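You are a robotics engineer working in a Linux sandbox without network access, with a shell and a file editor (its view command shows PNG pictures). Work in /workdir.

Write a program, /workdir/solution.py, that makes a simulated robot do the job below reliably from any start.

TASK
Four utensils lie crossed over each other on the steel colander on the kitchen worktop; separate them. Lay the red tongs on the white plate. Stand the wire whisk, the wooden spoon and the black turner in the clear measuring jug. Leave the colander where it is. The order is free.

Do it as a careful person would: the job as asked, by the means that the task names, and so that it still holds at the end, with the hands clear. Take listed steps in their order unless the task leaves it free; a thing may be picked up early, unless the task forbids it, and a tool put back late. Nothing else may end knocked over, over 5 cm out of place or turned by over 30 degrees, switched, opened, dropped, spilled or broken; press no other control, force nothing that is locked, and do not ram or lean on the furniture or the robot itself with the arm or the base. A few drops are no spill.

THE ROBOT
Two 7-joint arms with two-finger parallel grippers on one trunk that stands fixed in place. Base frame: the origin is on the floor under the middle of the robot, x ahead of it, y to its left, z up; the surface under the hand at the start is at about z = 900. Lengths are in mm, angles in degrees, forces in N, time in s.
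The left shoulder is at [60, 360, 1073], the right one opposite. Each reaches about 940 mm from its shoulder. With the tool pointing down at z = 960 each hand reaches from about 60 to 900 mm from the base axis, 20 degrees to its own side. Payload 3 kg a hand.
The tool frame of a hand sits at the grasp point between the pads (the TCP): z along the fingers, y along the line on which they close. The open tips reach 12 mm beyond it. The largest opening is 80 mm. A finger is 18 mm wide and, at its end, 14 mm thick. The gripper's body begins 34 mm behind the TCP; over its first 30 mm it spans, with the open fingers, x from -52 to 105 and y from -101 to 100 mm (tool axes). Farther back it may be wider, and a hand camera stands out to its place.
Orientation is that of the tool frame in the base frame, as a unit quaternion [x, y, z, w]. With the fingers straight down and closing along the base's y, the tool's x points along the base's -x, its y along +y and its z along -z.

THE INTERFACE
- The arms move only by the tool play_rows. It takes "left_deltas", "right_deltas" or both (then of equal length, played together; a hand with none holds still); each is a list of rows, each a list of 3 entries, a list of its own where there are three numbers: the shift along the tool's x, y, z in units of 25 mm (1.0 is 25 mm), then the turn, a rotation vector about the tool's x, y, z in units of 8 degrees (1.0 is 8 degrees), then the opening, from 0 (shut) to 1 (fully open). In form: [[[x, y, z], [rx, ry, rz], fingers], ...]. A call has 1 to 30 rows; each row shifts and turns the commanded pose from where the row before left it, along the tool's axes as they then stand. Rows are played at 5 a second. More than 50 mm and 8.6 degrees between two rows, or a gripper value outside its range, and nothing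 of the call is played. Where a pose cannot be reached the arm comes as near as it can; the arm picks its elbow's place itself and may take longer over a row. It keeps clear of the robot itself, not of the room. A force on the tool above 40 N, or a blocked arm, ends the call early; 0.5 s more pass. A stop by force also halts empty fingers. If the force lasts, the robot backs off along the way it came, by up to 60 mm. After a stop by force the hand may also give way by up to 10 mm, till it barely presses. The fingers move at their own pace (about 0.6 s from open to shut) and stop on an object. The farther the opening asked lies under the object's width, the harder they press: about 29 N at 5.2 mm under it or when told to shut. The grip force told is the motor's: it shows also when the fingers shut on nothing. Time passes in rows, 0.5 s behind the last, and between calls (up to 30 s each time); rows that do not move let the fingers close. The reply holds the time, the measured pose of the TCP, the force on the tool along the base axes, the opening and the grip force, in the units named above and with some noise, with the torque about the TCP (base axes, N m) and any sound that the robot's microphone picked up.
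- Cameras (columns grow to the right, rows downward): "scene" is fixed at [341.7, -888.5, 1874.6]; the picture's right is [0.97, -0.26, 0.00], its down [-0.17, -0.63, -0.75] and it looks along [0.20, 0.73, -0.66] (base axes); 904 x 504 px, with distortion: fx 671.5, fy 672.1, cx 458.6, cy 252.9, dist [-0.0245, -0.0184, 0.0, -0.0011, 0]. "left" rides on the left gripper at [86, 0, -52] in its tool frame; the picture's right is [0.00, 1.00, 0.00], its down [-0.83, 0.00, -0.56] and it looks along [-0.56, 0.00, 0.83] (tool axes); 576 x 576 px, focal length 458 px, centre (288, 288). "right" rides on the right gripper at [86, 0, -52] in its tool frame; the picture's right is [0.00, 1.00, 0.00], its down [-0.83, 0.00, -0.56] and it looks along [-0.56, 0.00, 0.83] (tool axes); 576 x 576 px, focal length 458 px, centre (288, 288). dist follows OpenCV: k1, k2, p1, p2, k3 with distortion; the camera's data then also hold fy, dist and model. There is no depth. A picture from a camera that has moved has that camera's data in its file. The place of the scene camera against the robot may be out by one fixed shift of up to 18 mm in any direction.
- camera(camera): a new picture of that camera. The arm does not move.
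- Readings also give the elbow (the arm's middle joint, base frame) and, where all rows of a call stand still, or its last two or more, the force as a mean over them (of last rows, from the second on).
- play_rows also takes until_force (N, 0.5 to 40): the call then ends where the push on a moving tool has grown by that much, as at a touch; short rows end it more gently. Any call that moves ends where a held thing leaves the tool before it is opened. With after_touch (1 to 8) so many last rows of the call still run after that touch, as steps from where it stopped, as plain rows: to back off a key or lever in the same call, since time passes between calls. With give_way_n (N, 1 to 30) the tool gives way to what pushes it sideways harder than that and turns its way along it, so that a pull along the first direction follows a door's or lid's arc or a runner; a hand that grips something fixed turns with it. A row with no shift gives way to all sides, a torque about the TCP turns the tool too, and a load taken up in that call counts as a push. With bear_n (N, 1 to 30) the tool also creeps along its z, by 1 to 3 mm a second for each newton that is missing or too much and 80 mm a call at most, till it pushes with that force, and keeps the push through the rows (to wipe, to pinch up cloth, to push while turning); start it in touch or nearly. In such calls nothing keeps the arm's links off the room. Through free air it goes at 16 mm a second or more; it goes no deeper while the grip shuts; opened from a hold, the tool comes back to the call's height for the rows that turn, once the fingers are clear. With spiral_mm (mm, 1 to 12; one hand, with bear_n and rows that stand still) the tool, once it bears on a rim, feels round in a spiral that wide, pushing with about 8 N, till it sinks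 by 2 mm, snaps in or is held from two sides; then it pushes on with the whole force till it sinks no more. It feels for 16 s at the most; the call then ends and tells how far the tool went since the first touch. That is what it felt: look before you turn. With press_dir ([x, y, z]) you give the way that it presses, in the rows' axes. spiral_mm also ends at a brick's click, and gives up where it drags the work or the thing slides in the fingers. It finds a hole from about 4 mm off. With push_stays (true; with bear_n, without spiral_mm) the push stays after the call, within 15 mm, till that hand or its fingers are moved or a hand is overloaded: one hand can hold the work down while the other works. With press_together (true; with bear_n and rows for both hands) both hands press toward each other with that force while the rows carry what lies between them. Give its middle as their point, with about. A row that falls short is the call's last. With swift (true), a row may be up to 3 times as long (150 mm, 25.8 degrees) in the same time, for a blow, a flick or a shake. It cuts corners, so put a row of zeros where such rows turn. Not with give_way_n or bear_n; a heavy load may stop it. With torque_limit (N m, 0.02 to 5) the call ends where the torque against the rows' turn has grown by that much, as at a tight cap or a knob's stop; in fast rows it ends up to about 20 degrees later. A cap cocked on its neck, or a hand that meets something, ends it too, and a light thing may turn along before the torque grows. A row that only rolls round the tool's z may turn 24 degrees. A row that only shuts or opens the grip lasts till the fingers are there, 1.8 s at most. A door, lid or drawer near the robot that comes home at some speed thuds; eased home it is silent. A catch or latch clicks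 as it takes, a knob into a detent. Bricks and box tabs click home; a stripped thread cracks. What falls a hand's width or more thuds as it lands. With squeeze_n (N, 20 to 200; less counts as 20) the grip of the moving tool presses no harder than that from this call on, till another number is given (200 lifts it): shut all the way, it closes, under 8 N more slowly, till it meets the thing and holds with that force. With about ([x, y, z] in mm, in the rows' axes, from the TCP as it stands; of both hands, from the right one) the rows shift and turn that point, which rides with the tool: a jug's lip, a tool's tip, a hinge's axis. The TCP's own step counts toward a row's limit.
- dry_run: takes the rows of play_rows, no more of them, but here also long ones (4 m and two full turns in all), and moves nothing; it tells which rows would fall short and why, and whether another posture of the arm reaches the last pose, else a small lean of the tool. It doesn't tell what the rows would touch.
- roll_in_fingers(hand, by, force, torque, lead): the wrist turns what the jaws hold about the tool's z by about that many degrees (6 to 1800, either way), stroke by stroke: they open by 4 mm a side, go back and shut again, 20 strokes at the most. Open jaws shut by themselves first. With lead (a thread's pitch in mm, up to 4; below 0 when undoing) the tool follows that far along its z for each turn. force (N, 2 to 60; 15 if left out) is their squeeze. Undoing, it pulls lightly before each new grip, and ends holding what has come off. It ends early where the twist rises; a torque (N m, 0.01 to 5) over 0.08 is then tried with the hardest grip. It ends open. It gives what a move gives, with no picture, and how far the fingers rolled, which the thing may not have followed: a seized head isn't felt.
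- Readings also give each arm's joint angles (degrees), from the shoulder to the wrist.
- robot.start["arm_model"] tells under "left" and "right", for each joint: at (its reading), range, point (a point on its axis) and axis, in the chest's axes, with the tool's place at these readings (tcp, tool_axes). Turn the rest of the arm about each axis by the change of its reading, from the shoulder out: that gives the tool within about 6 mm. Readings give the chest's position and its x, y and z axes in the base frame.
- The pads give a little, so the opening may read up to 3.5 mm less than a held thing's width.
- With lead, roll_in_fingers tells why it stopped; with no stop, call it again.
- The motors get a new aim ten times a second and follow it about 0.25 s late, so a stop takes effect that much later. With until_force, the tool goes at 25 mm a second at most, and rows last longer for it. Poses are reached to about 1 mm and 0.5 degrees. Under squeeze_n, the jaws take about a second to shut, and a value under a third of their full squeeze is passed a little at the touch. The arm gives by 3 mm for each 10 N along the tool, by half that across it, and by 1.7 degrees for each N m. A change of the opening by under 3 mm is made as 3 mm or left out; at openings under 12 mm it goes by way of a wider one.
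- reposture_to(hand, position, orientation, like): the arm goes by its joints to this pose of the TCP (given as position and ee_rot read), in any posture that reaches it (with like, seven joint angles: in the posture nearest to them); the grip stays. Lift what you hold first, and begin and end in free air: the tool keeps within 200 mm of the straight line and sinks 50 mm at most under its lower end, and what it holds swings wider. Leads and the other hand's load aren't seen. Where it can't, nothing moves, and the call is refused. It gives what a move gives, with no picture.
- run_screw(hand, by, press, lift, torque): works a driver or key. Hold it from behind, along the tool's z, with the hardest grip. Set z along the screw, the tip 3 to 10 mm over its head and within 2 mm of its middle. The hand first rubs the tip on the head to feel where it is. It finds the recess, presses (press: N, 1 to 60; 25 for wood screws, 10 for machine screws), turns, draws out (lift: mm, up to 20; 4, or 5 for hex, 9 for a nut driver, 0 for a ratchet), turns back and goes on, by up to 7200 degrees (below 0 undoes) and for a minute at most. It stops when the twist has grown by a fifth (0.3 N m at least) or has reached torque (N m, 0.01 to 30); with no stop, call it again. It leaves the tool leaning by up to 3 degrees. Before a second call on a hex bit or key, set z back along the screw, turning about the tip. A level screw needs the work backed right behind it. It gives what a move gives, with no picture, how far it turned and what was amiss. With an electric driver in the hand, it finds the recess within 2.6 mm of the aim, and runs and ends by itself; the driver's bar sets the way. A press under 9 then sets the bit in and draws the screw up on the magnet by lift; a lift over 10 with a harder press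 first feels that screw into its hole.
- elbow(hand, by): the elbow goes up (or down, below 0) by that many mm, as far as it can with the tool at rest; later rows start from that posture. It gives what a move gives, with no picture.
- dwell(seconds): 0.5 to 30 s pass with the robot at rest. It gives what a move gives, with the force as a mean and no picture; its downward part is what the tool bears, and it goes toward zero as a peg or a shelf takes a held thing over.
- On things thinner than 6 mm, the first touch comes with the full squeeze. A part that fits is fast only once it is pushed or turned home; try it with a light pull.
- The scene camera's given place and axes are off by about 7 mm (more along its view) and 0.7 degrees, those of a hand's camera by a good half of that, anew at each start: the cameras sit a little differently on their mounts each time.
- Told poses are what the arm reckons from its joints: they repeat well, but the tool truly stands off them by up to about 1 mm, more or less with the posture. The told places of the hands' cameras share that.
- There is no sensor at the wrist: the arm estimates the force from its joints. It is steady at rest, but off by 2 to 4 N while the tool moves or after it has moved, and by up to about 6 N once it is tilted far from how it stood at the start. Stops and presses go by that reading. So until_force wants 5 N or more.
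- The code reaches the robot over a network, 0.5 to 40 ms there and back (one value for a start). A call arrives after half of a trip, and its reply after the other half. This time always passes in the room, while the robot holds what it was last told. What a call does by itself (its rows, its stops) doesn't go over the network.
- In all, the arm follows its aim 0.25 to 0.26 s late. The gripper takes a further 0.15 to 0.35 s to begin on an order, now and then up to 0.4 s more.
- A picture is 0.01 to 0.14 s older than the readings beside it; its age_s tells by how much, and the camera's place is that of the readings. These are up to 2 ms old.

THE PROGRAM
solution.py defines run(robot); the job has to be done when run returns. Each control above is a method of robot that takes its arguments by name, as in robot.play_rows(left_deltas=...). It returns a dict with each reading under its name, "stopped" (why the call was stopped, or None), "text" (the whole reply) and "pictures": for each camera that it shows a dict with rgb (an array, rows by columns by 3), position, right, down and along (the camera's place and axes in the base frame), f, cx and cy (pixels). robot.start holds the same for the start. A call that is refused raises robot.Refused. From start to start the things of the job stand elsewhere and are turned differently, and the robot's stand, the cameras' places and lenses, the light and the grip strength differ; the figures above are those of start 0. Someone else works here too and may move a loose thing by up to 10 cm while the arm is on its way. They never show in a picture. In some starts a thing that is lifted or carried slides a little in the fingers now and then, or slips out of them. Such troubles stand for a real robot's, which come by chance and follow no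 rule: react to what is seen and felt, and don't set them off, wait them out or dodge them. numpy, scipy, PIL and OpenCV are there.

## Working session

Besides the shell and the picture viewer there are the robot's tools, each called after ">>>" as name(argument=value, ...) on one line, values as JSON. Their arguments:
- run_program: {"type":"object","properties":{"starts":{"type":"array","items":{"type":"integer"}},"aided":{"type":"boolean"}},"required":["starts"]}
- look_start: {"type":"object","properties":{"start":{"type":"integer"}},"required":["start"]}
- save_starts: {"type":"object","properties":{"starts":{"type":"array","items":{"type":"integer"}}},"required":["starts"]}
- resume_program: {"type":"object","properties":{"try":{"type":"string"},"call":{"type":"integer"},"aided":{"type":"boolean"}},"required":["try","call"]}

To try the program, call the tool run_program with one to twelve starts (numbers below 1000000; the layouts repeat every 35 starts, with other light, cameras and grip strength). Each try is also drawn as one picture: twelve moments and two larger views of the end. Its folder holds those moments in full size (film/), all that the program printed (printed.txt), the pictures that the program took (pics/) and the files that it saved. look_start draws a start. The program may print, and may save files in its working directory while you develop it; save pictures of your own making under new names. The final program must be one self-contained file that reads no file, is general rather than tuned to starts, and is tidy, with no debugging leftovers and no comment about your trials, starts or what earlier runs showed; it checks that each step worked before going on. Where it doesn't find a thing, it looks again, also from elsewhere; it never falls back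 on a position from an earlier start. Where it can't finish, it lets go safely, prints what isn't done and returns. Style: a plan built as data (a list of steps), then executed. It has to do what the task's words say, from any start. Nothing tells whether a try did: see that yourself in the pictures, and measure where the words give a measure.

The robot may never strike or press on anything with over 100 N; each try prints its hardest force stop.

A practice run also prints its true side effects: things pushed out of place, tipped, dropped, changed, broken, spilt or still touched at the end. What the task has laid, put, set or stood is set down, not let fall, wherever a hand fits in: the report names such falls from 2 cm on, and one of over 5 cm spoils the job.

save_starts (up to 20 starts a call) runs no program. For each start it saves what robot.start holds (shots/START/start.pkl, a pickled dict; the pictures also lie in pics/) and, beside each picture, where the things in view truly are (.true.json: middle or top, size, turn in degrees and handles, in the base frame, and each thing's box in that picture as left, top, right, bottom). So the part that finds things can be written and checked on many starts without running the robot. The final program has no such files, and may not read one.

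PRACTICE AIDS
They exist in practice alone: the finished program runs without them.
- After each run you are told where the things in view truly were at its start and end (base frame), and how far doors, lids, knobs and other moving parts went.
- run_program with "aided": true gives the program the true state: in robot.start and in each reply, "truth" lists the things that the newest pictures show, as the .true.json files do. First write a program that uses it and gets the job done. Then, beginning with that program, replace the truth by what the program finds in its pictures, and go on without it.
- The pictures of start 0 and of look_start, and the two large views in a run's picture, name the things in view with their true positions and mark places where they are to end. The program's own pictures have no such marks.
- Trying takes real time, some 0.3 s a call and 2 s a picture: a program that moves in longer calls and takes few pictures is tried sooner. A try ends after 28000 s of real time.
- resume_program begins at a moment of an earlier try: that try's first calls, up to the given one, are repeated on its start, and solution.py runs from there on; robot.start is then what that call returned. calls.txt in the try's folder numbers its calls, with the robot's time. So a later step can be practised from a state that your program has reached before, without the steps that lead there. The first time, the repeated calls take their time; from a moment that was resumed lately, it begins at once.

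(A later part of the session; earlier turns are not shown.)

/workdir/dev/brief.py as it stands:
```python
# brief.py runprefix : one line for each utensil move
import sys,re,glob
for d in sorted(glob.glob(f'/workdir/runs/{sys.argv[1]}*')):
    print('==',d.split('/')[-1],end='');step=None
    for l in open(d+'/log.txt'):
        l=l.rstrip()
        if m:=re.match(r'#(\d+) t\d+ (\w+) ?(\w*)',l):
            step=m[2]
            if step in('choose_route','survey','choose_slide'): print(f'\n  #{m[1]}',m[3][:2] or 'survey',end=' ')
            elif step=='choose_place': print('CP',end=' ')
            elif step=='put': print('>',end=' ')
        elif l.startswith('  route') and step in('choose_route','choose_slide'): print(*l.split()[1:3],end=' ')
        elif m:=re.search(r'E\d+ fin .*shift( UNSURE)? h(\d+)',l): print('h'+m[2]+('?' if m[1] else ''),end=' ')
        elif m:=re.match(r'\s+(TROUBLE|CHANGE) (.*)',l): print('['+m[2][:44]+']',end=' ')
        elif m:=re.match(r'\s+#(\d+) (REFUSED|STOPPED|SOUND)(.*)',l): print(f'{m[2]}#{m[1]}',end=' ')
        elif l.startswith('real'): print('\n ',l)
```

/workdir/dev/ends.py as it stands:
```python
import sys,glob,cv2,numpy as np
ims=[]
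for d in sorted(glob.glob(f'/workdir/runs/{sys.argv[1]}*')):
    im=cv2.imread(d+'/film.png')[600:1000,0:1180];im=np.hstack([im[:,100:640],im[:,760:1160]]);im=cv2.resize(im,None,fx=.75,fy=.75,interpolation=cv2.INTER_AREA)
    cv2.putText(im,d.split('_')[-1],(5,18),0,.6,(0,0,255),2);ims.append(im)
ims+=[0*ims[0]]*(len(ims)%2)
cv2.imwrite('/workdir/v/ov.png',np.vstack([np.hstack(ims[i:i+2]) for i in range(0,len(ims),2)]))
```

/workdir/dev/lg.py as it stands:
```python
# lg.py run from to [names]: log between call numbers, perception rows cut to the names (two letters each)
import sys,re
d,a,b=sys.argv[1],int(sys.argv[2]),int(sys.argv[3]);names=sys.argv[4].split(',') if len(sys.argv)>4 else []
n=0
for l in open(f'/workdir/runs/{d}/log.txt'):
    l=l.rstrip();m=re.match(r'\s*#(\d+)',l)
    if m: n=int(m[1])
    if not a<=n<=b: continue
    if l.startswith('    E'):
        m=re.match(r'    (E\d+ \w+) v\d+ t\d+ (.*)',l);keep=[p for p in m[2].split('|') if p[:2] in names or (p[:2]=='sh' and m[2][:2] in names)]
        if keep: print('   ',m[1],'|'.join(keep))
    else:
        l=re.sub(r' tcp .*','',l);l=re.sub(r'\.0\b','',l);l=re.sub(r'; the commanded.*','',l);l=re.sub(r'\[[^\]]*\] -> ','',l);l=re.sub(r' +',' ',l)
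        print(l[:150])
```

>>> run_program(starts=[109,134,205,68,72,73,76,84], aided=true)

```text
start 109: the program ran to its end; ended at 482 s after 260 calls; force stops 0; side effects: none; picture: runs/020_start109/film.png
truly, at the start (base frame, mm): tongs middle [916.0, -67.0, 1048.0], turned 90.0 degrees; dinner plate middle [672.0, 216.0, 912.0], turned -10.0 degrees; whisk middle [802.0, -65.0, 1044.0], turned 101.0 degrees; measuring jug middle [614.0, -198.0, 972.0], turned -36.0 degrees; wooden spoon middle [891.0, -13.0, 1032.0], turned 180.0 degrees; turner middle [890.0, -102.0, 1032.0], turned 179.0 degrees; colander middle [891.0, -62.0, 962.0], turned 180.0 degrees; hood light switch middle [825.0, -330.0, 1395.0], turned to 7.0 degrees (shut -7.0, open 7.0)
truly, at the end (base frame, mm): tongs middle [685.0, 213.0, 960.0], turned 40.0 degrees; dinner plate middle [672.0, 216.0, 912.0], turned -10.0 degrees; whisk middle [630.0, -206.0, 1028.0], turned -11.0 degrees; measuring jug middle [614.0, -198.0, 972.0], turned -36.0 degrees; wooden spoon middle [642.0, -175.0, 1033.0], turned -9.0 degrees; turner middle [546.0, -178.0, 1044.0], turned 143.0 degrees; colander middle [891.0, -62.0, 962.0], turned 180.0 degrees; hood light switch middle [825.0, -330.0, 1395.0], turned to 7.0 degrees (shut -7.0, open 7.0); front left hob knob middle [523.0, -335.0, 815.0], turned to 0.0 degrees (shut 0.0, open 240.0); back left hob knob middle [523.0, -390.0, 815.0], turned to 0.0 degrees (shut 0.0, open 240.0); oven function knob middle [522.0, -458.0, 818.0], turned to 0.0 degrees (shut 0.0, open 120.0)
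truly, parts that move: hood light switch turns from -7 (shut) to 7 (open) degrees: 7 at the start, 7 to 7 on the way, 7 at the end; front left hob knob turns from 0 (shut) to 240 (open) degrees: 0 at the start, 0 to 0 on the way, 0 at the end; back left hob knob turns from 0 (shut) to 240 (open) degrees: 0 at the start, 0 to 0 on the way, 0 at the end; top kitchen drawer slides from 0 (shut) to 410 (open) mm: 0 at the start, 0 to 0 on the way, 0 at the end; oven function knob turns from 0 (shut) to 120 (open) degrees: 0 at the start, 0 to 0 on the way, 0 at the end; oven temperature knob turns from 0 (shut) to 250 (open) degrees: 0 at the start, 0 to 0 on the way, 0 at the end; fridge door turns from 0 (shut) to 82 (open) degrees: 0 at the start, 0 to 0 on the way, 0 at the end; middle kitchen drawer slides from 0 (shut) to 410 (open) mm: 0 at the start, 0 to 0 on the way, 0 at the end
Planning anew: it is hard to reach the tongs.
All four utensils are in place.

start 134: the program ran to its end; ended at 679 s after 368 calls; force stops 0; side effects: none; picture: runs/020_start134/film.png
truly, at the start (base frame, mm): tongs middle [871.0, -135.0, 1048.0], turned -82.0 degrees; dinner plate middle [597.0, 173.0, 912.0], turned 71.0 degrees; whisk middle [984.0, -120.0, 1044.0], turned -71.0 degrees; measuring jug middle [597.0, -62.0, 972.0], turned 2.0 degrees; wooden spoon middle [904.0, -185.0, 1032.0], turned 8.0 degrees; turner middle [892.0, -97.0, 1032.0], turned 8.0 degrees; colander middle [897.0, -136.0, 962.0], turned 8.0 degrees; microwave timer dial middle [744.0, -188.0, 1500.0], turned to 0.0 degrees (shut 0.0, open 300.0); microwave door middle [772.0, 36.0, 1542.0], turned to 0.0 degrees (shut 0.0, open 100.0)
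truly, at the end (base frame, mm): tongs middle [614.0, 184.0, 939.0], turned -30.0 degrees; dinner plate middle [597.0, 173.0, 912.0], turned 71.0 degrees; whisk middle [586.0, -98.0, 1028.0], turned -67.0 degrees; measuring jug middle [597.0, -62.0, 972.0], turned 2.0 degrees; wooden spoon middle [583.0, -23.0, 1030.0], turned 100.0 degrees; turner middle [547.0, -22.0, 1046.0], turned 101.0 degrees; colander middle [897.0, -136.0, 962.0], turned 8.0 degrees; microwave timer dial middle [744.0, -188.0, 1500.0], turned to 0.0 degrees (shut 0.0, open 300.0); microwave door middle [772.0, 36.0, 1542.0], turned to 0.0 degrees (shut 0.0, open 100.0)
truly, parts that move: microwave timer dial turns from 0 (shut) to 300 (open) degrees: 0 at the start, 0 to 0 on the way, 0 at the end; microwave door turns from 0 (shut) to 100 (open) degrees: 0 at the start, 0 to 0 on the way, 0 at the end; top kitchen drawer slides from 0 (shut) to 410 (open) mm: 0 at the start, 0 to 0 on the way, 0 at the end; middle kitchen drawer slides from 0 (shut) to 410 (open) mm: 0 at the start, 0 to 0 on the way, 0 at the end; front left hob knob turns from 0 (shut) to 240 (open) degrees: 0 at the start, 0 to 0 on the way, 0 at the end; back left hob knob turns from 0 (shut) to 240 (open) degrees: 0 at the start, 0 to 0 on the way, 0 at the end; oven function knob turns from 0 (shut) to 120 (open) degrees: 0 at the start, 0 to 0 on the way, 0 at the end; oven temperature knob turns from 0 (shut) to 250 (open) degrees: 0 at the start, 0 to 0 on the way, 0 at the end
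Planning anew: it is hard to reach the whisk.
Planning anew: the spoon was laid down for a new grasp.
Planning anew: the spoon does not lie as it seemed to.
Planning anew: the turner was laid down for a new grasp.
All four utensils are in place.

start 205: the program ran to its end; ended at 641 s after 349 calls; force stops 0; side effects: none; picture: runs/020_start205/film.png
truly, at the start (base frame, mm): tongs middle [846.0, -135.0, 1048.0], turned -83.0 degrees; dinner plate middle [680.0, 145.0, 912.0], turned -90.0 degrees; whisk middle [959.0, -123.0, 1043.0], turned -74.0 degrees; measuring jug middle [624.0, -265.0, 972.0], turned -90.0 degrees; wooden spoon middle [878.0, -186.0, 1032.0], turned 7.0 degrees; turner middle [868.0, -98.0, 1032.0], turned 6.0 degrees; colander middle [872.0, -137.0, 962.0], turned 7.0 degrees; microwave timer dial middle [794.0, -189.0, 1500.0], turned to 0.0 degrees (shut 0.0, open 300.0); microwave door middle [822.0, 36.0, 1542.0], turned to 0.0 degrees (shut 0.0, open 100.0)
truly, at the end (base frame, mm): tongs middle [682.0, 133.0, 939.0], turned -60.0 degrees; dinner plate middle [680.0, 145.0, 912.0], turned -90.0 degrees; whisk middle [627.0, -282.0, 1029.0], turned -53.0 degrees; measuring jug middle [624.0, -265.0, 972.0], turned -90.0 degrees; wooden spoon middle [664.0, -263.0, 1034.0], turned -46.0 degrees; turner middle [585.0, -210.0, 1046.0], turned 105.0 degrees; colander middle [872.0, -137.0, 962.0], turned 7.0 degrees; microwave timer dial middle [794.0, -189.0, 1500.0], turned to 0.0 degrees (shut 0.0, open 300.0); front left hob knob middle [523.0, -385.0, 815.0], turned to 0.0 degrees (shut 0.0, open 240.0); back left hob knob middle [523.0, -440.0, 815.0], turned to 0.0 degrees (shut 0.0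, open 240.0)
truly, parts that move: microwave timer dial turns from 0 (shut) to 300 (open) degrees: 0 at the start, 0 to 0 on the way, 0 at the end; microwave door turns from 0 (shut) to 100 (open) degrees: 0 at the start, 0 to 0 on the way, 0 at the end; front left hob knob turns from 0 (shut) to 240 (open) degrees: 0 at the start, 0 to 0 on the way, 0 at the end; back left hob knob turns from 0 (shut) to 240 (open) degrees: 0 at the start, 0 to 0 on the way, 0 at the end; oven function knob turns from 0 (shut) to 120 (open) degrees: 0 at the start, 0 to 0 on the way, 0 at the end; top kitchen drawer slides from 0 (shut) to 410 (open) mm: 0 at the start, 0 to 0 on the way, 0 at the end; middle kitchen drawer slides from 0 (shut) to 410 (open) mm: 0 at the start, 0 to 0 on the way, 0 at the end; hood light switch turns from -7 (shut) to 7 (open) degrees: 7 at the start, 7 to 7 on the way, 7 at the end
Planning anew: it is hard to reach the whisk.
Planning anew: the spoon was laid down for a new grasp.
Planning anew: the turner was laid down for a new grasp.
All four utensils are in place.

start 68: the program ran to its end; ended at 611 s after 276 calls; force stops 0; side effects: none; picture: runs/020_start68/film.png
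truly, at the start (base frame, mm): tongs middle [746.0, -23.0, 1048.0], turned -105.0 degrees; dinner plate middle [717.0, 316.0, 912.0], turned -50.0 degrees; whisk middle [837.0, -50.0, 1049.0], turned -107.0 degrees; measuring jug middle [460.0, -62.0, 972.0], turned 87.0 degrees; wooden spoon middle [756.0, -82.0, 1032.0], turned -15.0 degrees; turner middle [780.0, 4.0, 1032.0], turned -15.0 degrees; colander middle [769.0, -34.0, 962.0], turned -15.0 degrees; microwave door middle [672.0, 186.0, 1542.0], turned to 0.0 degrees (shut 0.0, open 100.0); microwave timer dial middle [644.0, -39.0, 1500.0], turned to 0.0 degrees (shut 0.0, open 300.0); microwave power dial middle [644.0, -39.0, 1590.0], turned to 180.0 degrees (shut 0.0, open 180.0)
truly, at the end (base frame, mm): tongs middle [731.0, 322.0, 936.0], turned -39.0 degrees; dinner plate middle [717.0, 316.0, 912.0], turned -50.0 degrees; whisk middle [537.0, -109.0, 1028.0], turned -42.0 degrees; measuring jug middle [510.0, -74.0, 972.0], turned 87.0 degrees; wooden spoon middle [553.0, -89.0, 1034.0], turned -31.0 degrees; turner middle [460.0, -62.0, 1043.0], turned 128.0 degrees; colander middle [769.0, -34.0, 962.0], turned -15.0 degrees; microwave timer dial middle [644.0, -39.0, 1500.0], turned to 0.0 degrees (shut 0.0, open 300.0); microwave power dial middle [644.0, -39.0, 1590.0], turned to 180.0 degrees (shut 0.0, open 180.0); front left hob knob middle [373.0, -235.0, 815.0], turned to 0.0 degrees (shut 0.0, open 240.0); back left hob knob middle [373.0, -290.0, 815.0], turned to 0.0 degrees (shut 0.0, open 240.0); microwave door middle [672.0, 186.0, 1542.0], turned to 0.0 degrees (shut 0.0, open 100.0); oven function knob middle [372.0, -358.0, 818.0], turned to 0.0 degrees (shut 0.0, open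 120.0)
truly, parts that move: microwave door turns from 0 (shut) to 100 (open) degrees: 0 at the start, 0 to 0 on the way, 0 at the end; microwave timer dial turns from 0 (shut) to 300 (open) degrees: 0 at the start, 0 to 0 on the way, 0 at the end; microwave power dial turns from 0 (shut) to 180 (open) degrees: 180 at the start, 180 to 180 on the way, 180 at the end; front left hob knob turns from 0 (shut) to 240 (open) degrees: 0 at the start, 0 to 0 on the way, 0 at the end; back left hob knob turns from 0 (shut) to 240 (open) degrees: 0 at the start, 0 to 0 on the way, 0 at the end; top kitchen drawer slides from 0 (shut) to 410 (open) mm: 0 at the start, 0 to 0 on the way, 0 at the end; oven function knob turns from 0 (shut) to 120 (open) degrees: 0 at the start, 0 to 0 on the way, 0 at the end; oven temperature knob turns from 0 (shut) to 250 (open) degrees: 0 at the start, 0 to 0 on the way, 0 at the end
All four utensils are in place.

start 72: the program ran to its end; ended at 448 s after 239 calls; force stops 0; side effects: none; picture: runs/020_start72/film.png
truly, at the start (base frame, mm): tongs middle [932.0, -174.0, 1048.0], turned 170.0 degrees; dinner plate middle [730.0, 145.0, 912.0], turned -90.0 degrees; whisk middle [910.0, -286.0, 1044.0], turned -179.0 degrees; measuring jug middle [666.0, -261.0, 972.0], turned 18.0 degrees; wooden spoon middle [874.0, -189.0, 1032.0], turned -100.0 degrees; turner middle [962.0, -206.0, 1032.0], turned -100.0 degrees; colander middle [923.0, -198.0, 962.0], turned -100.0 degrees; hood light switch middle [875.0, -380.0, 1395.0], turned to 7.0 degrees (shut -7.0, open 7.0)
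truly, at the end (base frame, mm): tongs middle [716.0, 129.0, 939.0], turned -180.0 degrees; dinner plate middle [730.0, 145.0, 912.0], turned -90.0 degrees; whisk middle [670.0, -288.0, 1030.0], turned -76.0 degrees; measuring jug middle [666.0, -261.0, 972.0], turned 18.0 degrees; wooden spoon middle [647.0, -223.0, 1032.0], turned 124.0 degrees; turner middle [612.0, -234.0, 1043.0], turned 123.0 degrees; colander middle [923.0, -198.0, 962.0], turned -100.0 degrees; hood light switch middle [875.0, -380.0, 1395.0], turned to 7.0 degrees (shut -7.0, open 7.0); front left hob knob middle [573.0, -385.0, 815.0], turned to 0.0 degrees (shut 0.0, open 240.0); back left hob knob middle [573.0, -440.0, 815.0], turned to 0.0 degrees (shut 0.0, open 240.0); oven function knob middle [572.0, -508.0, 818.0], turned to 0.0 degrees (shut 0.0, open 120.0)
truly, parts that move: hood light switch turns from -7 (shut) to 7 (open) degrees: 7 at the start, 7 to 7 on the way, 7 at the end; front left hob knob turns from 0 (shut) to 240 (open) degrees: 0 at the start, 0 to 0 on the way, 0 at the end; back left hob knob turns from 0 (shut) to 240 (open) degrees: 0 at the start, 0 to 0 on the way, 0 at the end; oven function knob turns from 0 (shut) to 120 (open) degrees: 0 at the start, 0 to 0 on the way, 0 at the end; top kitchen drawer slides from 0 (shut) to 410 (open) mm: 0 at the start, 0 to 0 on the way, 0 at the end; middle kitchen drawer slides from 0 (shut) to 410 (open) mm: 0 at the start, 0 to 0 on the way, 0 at the end; microwave door turns from 0 (shut) to 100 (open) degrees: 0 at the start, 0 to 0 on the way, 0 at the end; oven temperature knob turns from 0 (shut) to 250 (open) degrees: 0 at the start, 0 to 0 on the way, 0 at the end
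All four utensils are in place.

start 73: the program ran to its end; ended at 581 s after 303 calls; force stops 0; side effects: none; picture: runs/020_start73/film.png
truly, at the start (base frame, mm): tongs middle [839.0, -112.0, 1048.0], turned -99.0 degrees; dinner plate middle [663.0, 173.0, 912.0], turned -170.0 degrees; whisk middle [951.0, -131.0, 1044.0], turned -87.0 degrees; measuring jug middle [624.0, -265.0, 972.0], turned -90.0 degrees; wooden spoon middle [856.0, -169.0, 1032.0], turned -9.0 degrees; turner middle [870.0, -81.0, 1032.0], turned -9.0 degrees; colander middle [863.0, -120.0, 962.0], turned -9.0 degrees
truly, at the end (base frame, mm): tongs middle [658.0, 151.0, 939.0], turned -160.0 degrees; dinner plate middle [663.0, 173.0, 912.0], turned -170.0 degrees; whisk middle [620.0, -281.0, 1030.0], turned -96.0 degrees; measuring jug middle [624.0, -265.0, 972.0], turned -90.0 degrees; wooden spoon middle [621.0, -205.0, 1025.0], turned 84.0 degrees; turner middle [583.0, -282.0, 1045.0], turned -116.0 degrees; colander middle [863.0, -120.0, 962.0], turned -9.0 degrees; front left hob knob middle [523.0, -385.0, 815.0], turned to 0.0 degrees (shut 0.0, open 240.0)
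truly, parts that move: front left hob knob turns from 0 (shut) to 240 (open) degrees: 0 at the start, 0 to 0 on the way, 0 at the end; back left hob knob turns from 0 (shut) to 240 (open) degrees: 0 at the start, 0 to 0 on the way, 0 at the end; oven function knob turns from 0 (shut) to 120 (open) degrees: 0 at the start, 0 to 0 on the way, 0 at the end; top kitchen drawer slides from 0 (shut) to 410 (open) mm: 0 at the start, 0 to 0 on the way, 0 at the end; fridge door turns from 0 (shut) to 82 (open) degrees: 0 at the start, 0 to 0 on the way, 0 at the end; middle kitchen drawer slides from 0 (shut) to 410 (open) mm: 0 at the start, 0 to 0 on the way, 0 at the end; microwave door turns from 0 (shut) to 100 (open) degrees: 0 at the start, 0 to 0 on the way, 0 at the end; microwave turntable turns from 0 (shut) to 90 (open) degrees: 0 at the start, 0 to 0 on the way, 0 at the end
Planning anew: the spoon was laid down for a new grasp.
All four utensils are in place.

start 76: the program ran to its end; ended at 462 s after 240 calls; force stops 0; side effects: none; picture: runs/020_start76/film.png
truly, at the start (base frame, mm): tongs middle [916.0, -185.0, 1048.0], turned 87.0 degrees; dinner plate middle [779.0, 155.0, 912.0], turned -2.0 degrees; whisk middle [802.0, -178.0, 1044.0], turned 98.0 degrees; measuring jug middle [624.0, -265.0, 972.0], turned -90.0 degrees; wooden spoon middle [893.0, -130.0, 1032.0], turned 177.0 degrees; turner middle [888.0, -218.0, 1032.0], turned 177.0 degrees; colander middle [891.0, -179.0, 962.0], turned 177.0 degrees; hood light switch middle [825.0, -380.0, 1395.0], turned to 7.0 degrees (shut -7.0, open 7.0)
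truly, at the end (base frame, mm): tongs middle [784.0, 163.0, 936.0], turned 21.0 degrees; dinner plate middle [779.0, 155.0, 912.0], turned -2.0 degrees; whisk middle [636.0, -275.0, 1034.0], turned -98.0 degrees; measuring jug middle [624.0, -265.0, 972.0], turned -90.0 degrees; wooden spoon middle [659.0, -227.0, 1033.0], turned 5.0 degrees; turner middle [614.0, -193.0, 1036.0], turned 88.0 degrees; colander middle [891.0, -179.0, 962.0], turned 177.0 degrees; hood light switch middle [825.0, -380.0, 1395.0], turned to 7.0 degrees (shut -7.0, open 7.0)
truly, parts that move: hood light switch turns from -7 (shut) to 7 (open) degrees: 7 at the start, 7 to 7 on the way, 7 at the end; front left hob knob turns from 0 (shut) to 240 (open) degrees: 0 at the start, 0 to 0 on the way, 0 at the end; back left hob knob turns from 0 (shut) to 240 (open) degrees: 0 at the start, 0 to 0 on the way, 0 at the end; oven function knob turns from 0 (shut) to 120 (open) degrees: 0 at the start, 0 to 0 on the way, 0 at the end; top kitchen drawer slides from 0 (shut) to 410 (open) mm: 0 at the start, 0 to 0 on the way, 0 at the end; middle kitchen drawer slides from 0 (shut) to 410 (open) mm: 0 at the start, 0 to 0 on the way, 0 at the end; microwave door turns from 0 (shut) to 100 (open) degrees: 0 at the start, 0 to 0 on the way, 0 at the end; microwave timer dial turns from 0 (shut) to 300 (open) degrees: 0 at the start, 0 to 0 on the way, 0 at the end
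All four utensils are in place.

start 84: the program ran to its end; ended at 467 s after 227 calls; force stops 0; side effects: none; picture: runs/020_start84/film.png
truly, at the start (base frame, mm): tongs middle [685.0, -85.0, 1048.0], turned -90.0 degrees; dinner plate middle [630.0, 145.0, 912.0], turned -90.0 degrees; whisk middle [799.0, -87.0, 1044.0], turned -79.0 degrees; measuring jug middle [569.0, -271.0, 972.0], turned -168.0 degrees; wooden spoon middle [710.0, -139.0, 1032.0], turned 0.0 degrees; turner middle [711.0, -50.0, 1032.0], turned 0.0 degrees; colander middle [710.0, -90.0, 962.0], turned 0.0 degrees; microwave timer dial middle [744.0, -188.0, 1500.0], turned to 0.0 degrees (shut 0.0, open 300.0); microwave door middle [772.0, 36.0, 1542.0], turned to 0.0 degrees (shut 0.0, open 100.0)
truly, at the end (base frame, mm): tongs middle [644.0, 155.0, 939.0], turned -20.0 degrees; dinner plate middle [630.0, 145.0, 912.0], turned -90.0 degrees; whisk middle [597.0, -297.0, 1032.0], turned -78.0 degrees; measuring jug middle [570.0, -270.0, 972.0], turned -170.0 degrees; wooden spoon middle [611.0, -240.0, 1030.0], turned 37.0 degrees; turner middle [543.0, -306.0, 1044.0], turned -112.0 degrees; colander middle [710.0, -90.0, 962.0], turned 0.0 degrees; microwave door middle [772.0, 36.0, 1542.0], turned to 0.0 degrees (shut 0.0, open 100.0); microwave timer dial middle [744.0, -188.0, 1500.0], turned to 0.0 degrees (shut 0.0, open 300.0)
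truly, parts that move: microwave timer dial turns from 0 (shut) to 300 (open) degrees: 0 at the start, 0 to 0 on the way, 0 at the end; microwave door turns from 0 (shut) to 100 (open) degrees: 0 at the start, 0 to 0 on the way, 0 at the end; front left hob knob turns from 0 (shut) to 240 (open) degrees: 0 at the start, 0 to 0 on the way, 0 at the end; back left hob knob turns from 0 (shut) to 240 (open) degrees: 0 at the start, 0 to 0 on the way, 0 at the end; oven function knob turns from 0 (shut) to 120 (open) degrees: 0 at the start, 0 to 0 on the way, 0 at the end; top kitchen drawer slides from 0 (shut) to 410 (open) mm: 0 at the start, 0 to 0 on the way, 0 at the end; middle kitchen drawer slides from 0 (shut) to 410 (open) mm: 0 at the start, 0 to 0 on the way, 0 at the end; hood light switch turns from -7 (shut) to 7 (open) degrees: 7 at the start, 7 to 7 on the way, 7 at the end
All four utensils are in place.
```

```bash
cd /workdir && python3 dev/brief.py 020 && python3 dev/ends.py 020
```

```text
== 020_start109
  #0 survey 
  #12 to [it is hard to reach the tongs] 
  #12 wh l240p0r-20:2.0 jug h1 > h1 h2? h2 h3 
  #67 to r64p10r-30:4.4 plate h16 > h22? REFUSED#109 h16? CP h16? h17? h18 
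  #153 sp l181p-30r10:0.3 jug h2 > h2 h3 h3 
  #206 tu r201p-30r10:0.7 jug h1 > h1 h1 h1 
  real 1513 cpu 246
== 020_start134
  #0 survey 
  #14 to r155p-30r10:0.5 plate h16 > h15 h15 
  #59 wh [it is hard to reach the whisk] r155p-30r10:0.5 plate 
  #59 tu r151p30r0:0.2 colander 
  #81 survey 
  #93 wh r215p10r40:2.4 jug h5 > h1 h2 h1 
  #153 sp r141p20r10:0.2 spare REFUSED#155 REFUSED#156 h1 > h2 h2 [the spoon was laid down for a new grasp] 
  #211 sp r202p-10r0:3.2 jug [the spoon does not lie as it seemed to] 
  #223 sp r202p-10r0:3.1 jug h1 > h2 h3 h4 
  #273 tu r191p30r0:0.7 spare h2 > h2 h2 [the turner was laid down for a new grasp] 
  #321 tu r182p-10r0:0.5 jug h1 > h1 h2 h2 
  real 2356 cpu 397
== 020_start205
  #0 survey 
  #11 to r155p-30r0:0.4 plate h15 > h15 h15 
  #54 wh [it is hard to reach the whisk] r155p-30r0:0.4 plate 
  #54 sp r161p30r0:0.2 colander 
  #77 survey 
  #90 wh r240p-10r40:3.2 jug h3 > h2 h2 h3 
  #141 sp r151p20r0:0.1 spare h3 > h2 h3 [the spoon was laid down for a new grasp] 
  #187 sp r201p0r0:2.7 jug h2 > h3 h3 h2 
  #242 tu r141p20r0:0.1 spare h2 > h4 h4 [the turner was laid down for a new grasp] 
  #293 tu r182p-20r0:0.6 jug h2? h5 > h1 h3 h4 
  real 2135 cpu 329
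== 020_start68
  #0 survey 
  #15 to l155p-30r10:0.5 plate h16 > h15 h17 
  #72 wh r215p-10r40:1.8 jug h2 > h1? REFUSED#109 h2? CP h1 h1 h2 
  #145 sp r181p-10r10:0.7 jug h2 > REFUSED#173 h1 h1 h2 
  #211 tu r181p10r20:1.2 jug h3 > h2 h1 h2 
  real 1974 cpu 360
== 020_start72
  #0 survey 
  #14 to r175p-30r0:0.6 plate h17 > h15 h15 
  #58 wh r231p-20r-20:2.3 jug h2 > h3 h2 h1 
  #112 sp r201p-10r10:0.4 jug h2 > h3 h3 h3 
  #166 tu r203p-20r30:4.2 jug REFUSED#168 h9? h2? h2 > h2 CP h2 h2 h2 
  real 1461 cpu 254
== 020_start73
  #0 survey 
  #12 to r155p-30r0:0.3 plate h14 > REFUSED#36 h15 h15 
  #62 wh r250p0r40:2.9 jug h15? h4? h13? h3? h202? h2 > CP h2? h2? CP h2 h1 h4 
  #144 sp r41p-20r20:2.1 spare h0? h1? h1 > CP h3 h2 [the spoon was laid down for a new grasp] 
  #197 sp r201p0r0:2.8 jug h2 > h2 h2 h2 
  #249 tu r181p10r30:2.3 jug h2 > h3 h4 h10 
  real 1979 cpu 335
== 020_start76
  #0 survey 
  #11 to r74p20r-20:3.5 plate h17 > h17 h17 
  #59 wh r230p0r-20:1.9 jug h2? h2? h7 > CP h5? h2? h2 h3 
  #124 sp r201p-30r-10:0.6 jug h2 > h2 h2 h2 
  #179 tu r201p-10r-20:1.8 jug h2 > h2 h1 h2 
  real 1492 cpu 233
== 020_start84
  #0 survey 
  #9 to l155p0r0:0.1 plate h16 > h16 h16 
  #53 wh r230p10r30:1.9 jug h13? h11? h23 > CP h31 h33 STOPPED#98 h32? h9? 
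  #115 sp r181p-10r10:0.6 jug h2 > h2 h3 h2 
  #172 tu r181p10r-10:0.3 jug h1 > h7 h7 h7 
  real 1610 cpu 277
```

View /workdir/v/ov.png

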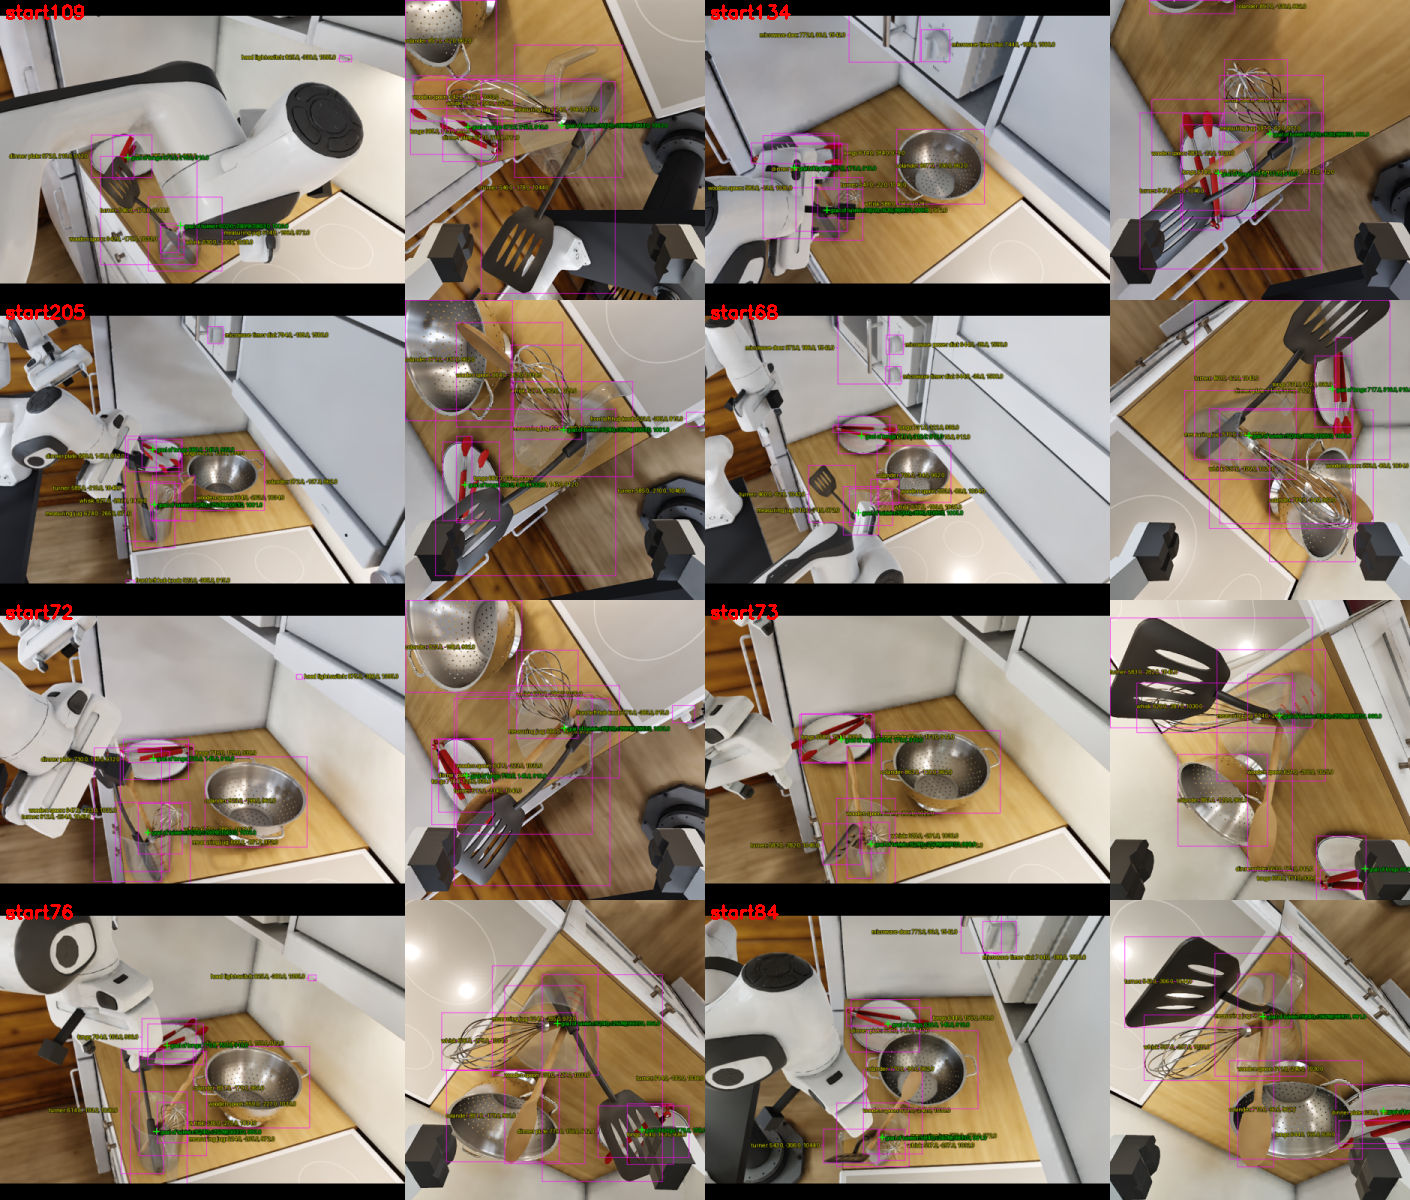

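```bash
cd /workdir && grep -n "moved jug" runs/020_start68/log.txt | cut -c1-220; echo; python3 dev/lg.py 020_start109 67 153 to | cut -c1-230; echo; python3 dev/lg.py 020_start84 53 115 wh,ju | cut -c1-230; ls runs/020_start109 runs/020_start109/film
```

```text
8:  #25 t89 reposture_to moved jug [460.0, -62.0, 972.0] -> [510.0, -74.0, 972.0] z [900.0, 1045.0] yaw 87.0 tcp [ 408.  107. 1096.] [ 813. -240. 1169.]

#67 t129 choose_route tongs
 route r64p10r-30:4.4 plate 2.9 cpu 2 [ 0. 0. 70.]
#67 t129 approach tongs
    E15 fol to e6,7 q50/1.7
#79 t164 grip tongs
 #82 t174 play_rows moved tongs [934, -67, 1049] z [1019, 1078] yaw 81
#82 t174 lift tongs
 #83 t175 inhand tongs [-51. -9. 21. -85. -2. 19.] w 21.7
    E16 fin to e6,32 q60/1.1|shift h16 [ 1.  1. -0.  1. -4. -1.]
 width 21.7 of 23.65
#87 t177 put tongs
 #92 t193 inhand tongs [-49. -10. 25. -84. -3. 26.] w 22
 #95 t197 inhand tongs [-49. -10. 26. -83. -3. 30.] w 22
    E18 fin to e13,42 q13/1.2|shift UNSURE h22 [0. 0. 0. 0. 0. 0.]
 #109 REFUSED it found no way there; nothing moved left [ 28. -72. -79. 168. -119. -25. -130.] [ 30. -76. -71. 152. -115. -7. -144.] [ 58. 45. -18. 64
    E19 fin to e18,31 q17/1.7|shift UNSURE h16 [-2.  2. -7.  7. -0. 32.]
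 #115 t226 inhand tongs [-48. -10. 29. -82. -3. 33.] w 21.7
#115 t226 choose_place tongs
 route r64p10r-30:4.4 plate 2 cpu 1 [ 0. 0. 102.]
    E21 fin to e18,34 q11/1.3|shift UNSURE h16 [0. 0. 0. 0. 0. 0.]
    E22 fin to e20,37 q17/1.7|shift UNSURE h17 [-1. -3.  1. -1.  3.  1.]
    E24 fin to e19,38 q29/0.8|shift h18 [-1.  0.  0. -2.  1. -3.]
 #143 t277 inhand tongs [-51. -10. 21. -85. -3. 21.] w 21.4
 #144 t279 play_rows moved tongs [685, 213, 960] z [923, 998] yaw 40
    E26 fol to e16,22 m39 q-1/1.5>39/1.6
#148 t281 inspect tongs
    E27 fol to e16,26 m5 q55/1.7
#153 t290 choose_route spoon
 route l181p-30r10:0.3 jug 3.4 cpu 4 [ 10. 0. 160.]
#153 t290 approach spoon
    E28 fol to e16,26 q74/0.2

#53 t107 choose_route whisk
 route r230p10r30:1.9 jug 1.8 cpu 20 [ 7. -28. 160.]
#53 t107 approach whisk
    E12 fol ju e2,1 q34/0.7|wh e3,33 m4 q60/1.2
#65 t144 grip whisk
#68 t153 lift whisk
 #69 t155 inhand whisk [-173. -4. 24. -92. 4. 21.] w 53.2
 #70 t157 inhand whisk [-149. -13. 98. -79. 0. 60.] w 52.9
    E13 fin wh e14,27 q41/0.7|shift UNSURE h13 [ 27. -13. 157.  -9.   4. -43.]
    E14 fin wh e11,22 q49/1.5|shift UNSURE h11 [ 25. -16. 156. -10.   7. -39.]
    E15 fol ju e2,-0 q29/1.1
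 #79 t171 inhand whisk [-141. -16. 110. -74. -2. 67.] w 52.1
    E16 fin wh e28,24 q56/0.9|shift h23 [ 4.  3.  5.  1. -1. -1.]
    E17 fol ju e3,1 q36/1.2
 width 52.1 of 56
#82 t171 put whisk
#82 t171 choose_place whisk
 route r230p10r30:1.9 jug 1.7 cpu 13 [ 7. -28. 160.]
 #86 t197 inhand whisk [-135. -19. 118. -71. -4. 71.] w 52.1
    E18 fin wh e39,23 q42/0.9|shift h31 [ 0. -0.  1. -0. -1.  1.]
    E19 fol ju e3,-1 q26/1.1
    E20 fin wh e43,24 q40/0.8|shift h33 [-4.  0. -2. -1. -1.  2.]
    E21 fol ju e3,-3 q26/1.1
 #98 STOPPED stopped in row 6 (right hand): the force on the tool changed by as much as was asked
 #98 t215 inhand whisk [-150. -24. 97. -79. -6. 61.] w 51.8
    E22 fin wh e40,26 q35/0.7|shift UNSURE h32 [-15.  -6. -29.   3.   0.   8.]
    E23 fin wh e8,28 q40/1.5|shift UNSURE h9 [  3. -20.   0.  -1.   5.  -1.]
    E24 fol ju e4,2 q20/1.8>20/1.8
    E25 fol ju e3,0 q24/1.8>24/1.8|wh e14,20 m35 q25/1.5>29/1.7
#110 t231 inspect whisk
    E26 fol ju e3,1 q31/2.0|wh e14,20 q23/2.0>22/2.0
#115 t241 choose_route spoon
 route r181p-10r10:0.6 jug 4.5 cpu 9 [ 12. 7. 160.]
#115 t241 approach spoon
    E27 fol ju e4,1 q19/1.3>17/1.3|wh? e14,20 q18/1.3>28/1.2
runs/020_start109:
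calls.txt
film
film.png
log.txt
pics
printed.txt
solution.py
start.pkl
trace.pkl

runs/020_start109/film:
00_0s.png
01_62s.png
02_88s.png
03_120s.png
04_165s.png
05_210s.png
06_258s.png
07_331s.png
08_382s.png
09_441s.png
10_463s.png
11_482s.png
```

```bash
cd /workdir && cat dev/ev.py; export OMP_NUM_THREADS=1 OPENBLAS_NUM_THREADS=1; python3 dev/ev.py 420 020_start109:27:tongs 020_start109:15:tongs 020_start84:20:whisk
```

```text
# ev.py run:event:name ... -> the event's last views with estimate (green) and truth (magenta)
import sys;sys.path.insert(0,'/workdir/dev')
from cal import *
from cam import loadpic
def trace_of(d): return pickle.load(open(f'/workdir/runs/{d}/trace.pkl','rb'))
def views_of(d,e):
    F=files(d);return [View(c,loadpic(F[3+i]),cam,rob) for c,i,cam,rob in e['views']]
if __name__=='__main__':
    ims=[];S=int(sys.argv[1])
    for a in sys.argv[2:]:
        d,i,n=a.split(':');e=trace_of(d)['events'][int(i)];sh=HELD_SHAPES[n] if e['held']==n else SHAPES[n];tr=e['truth'].get(n,e['est'].get(n))
        for v in views_of(d,e)[-3:]:
            k=S/170 if v.name=='scene' else S/576
            im=draw(v,sh,tr,None,k,(255,0,255),False)
            if n in e['est']: draw(v,sh,e['est'][n],im,k,(0,255,0),False)
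            if v.name=='scene':
                z=v.project(apply(inverse(v.camera)@tr,sh.middle[None]))[0][0]*k;im=np.pad(im,((S//2,S),(S//2,S),(0,0)));im=im[int(z.imag):int(z.imag)+S,int(z.real):int(z.real)+S].copy()
            cv2.putText(im,f'{d[9:]}:{i} {v.name}',(3,14),0,.5,(0,0,255));ims.append(im[:S,:S])
    cv2.imwrite('/workdir/v/ov.png',mont(ims,3 if len(ims)<=6 and S>320 else 6))
```

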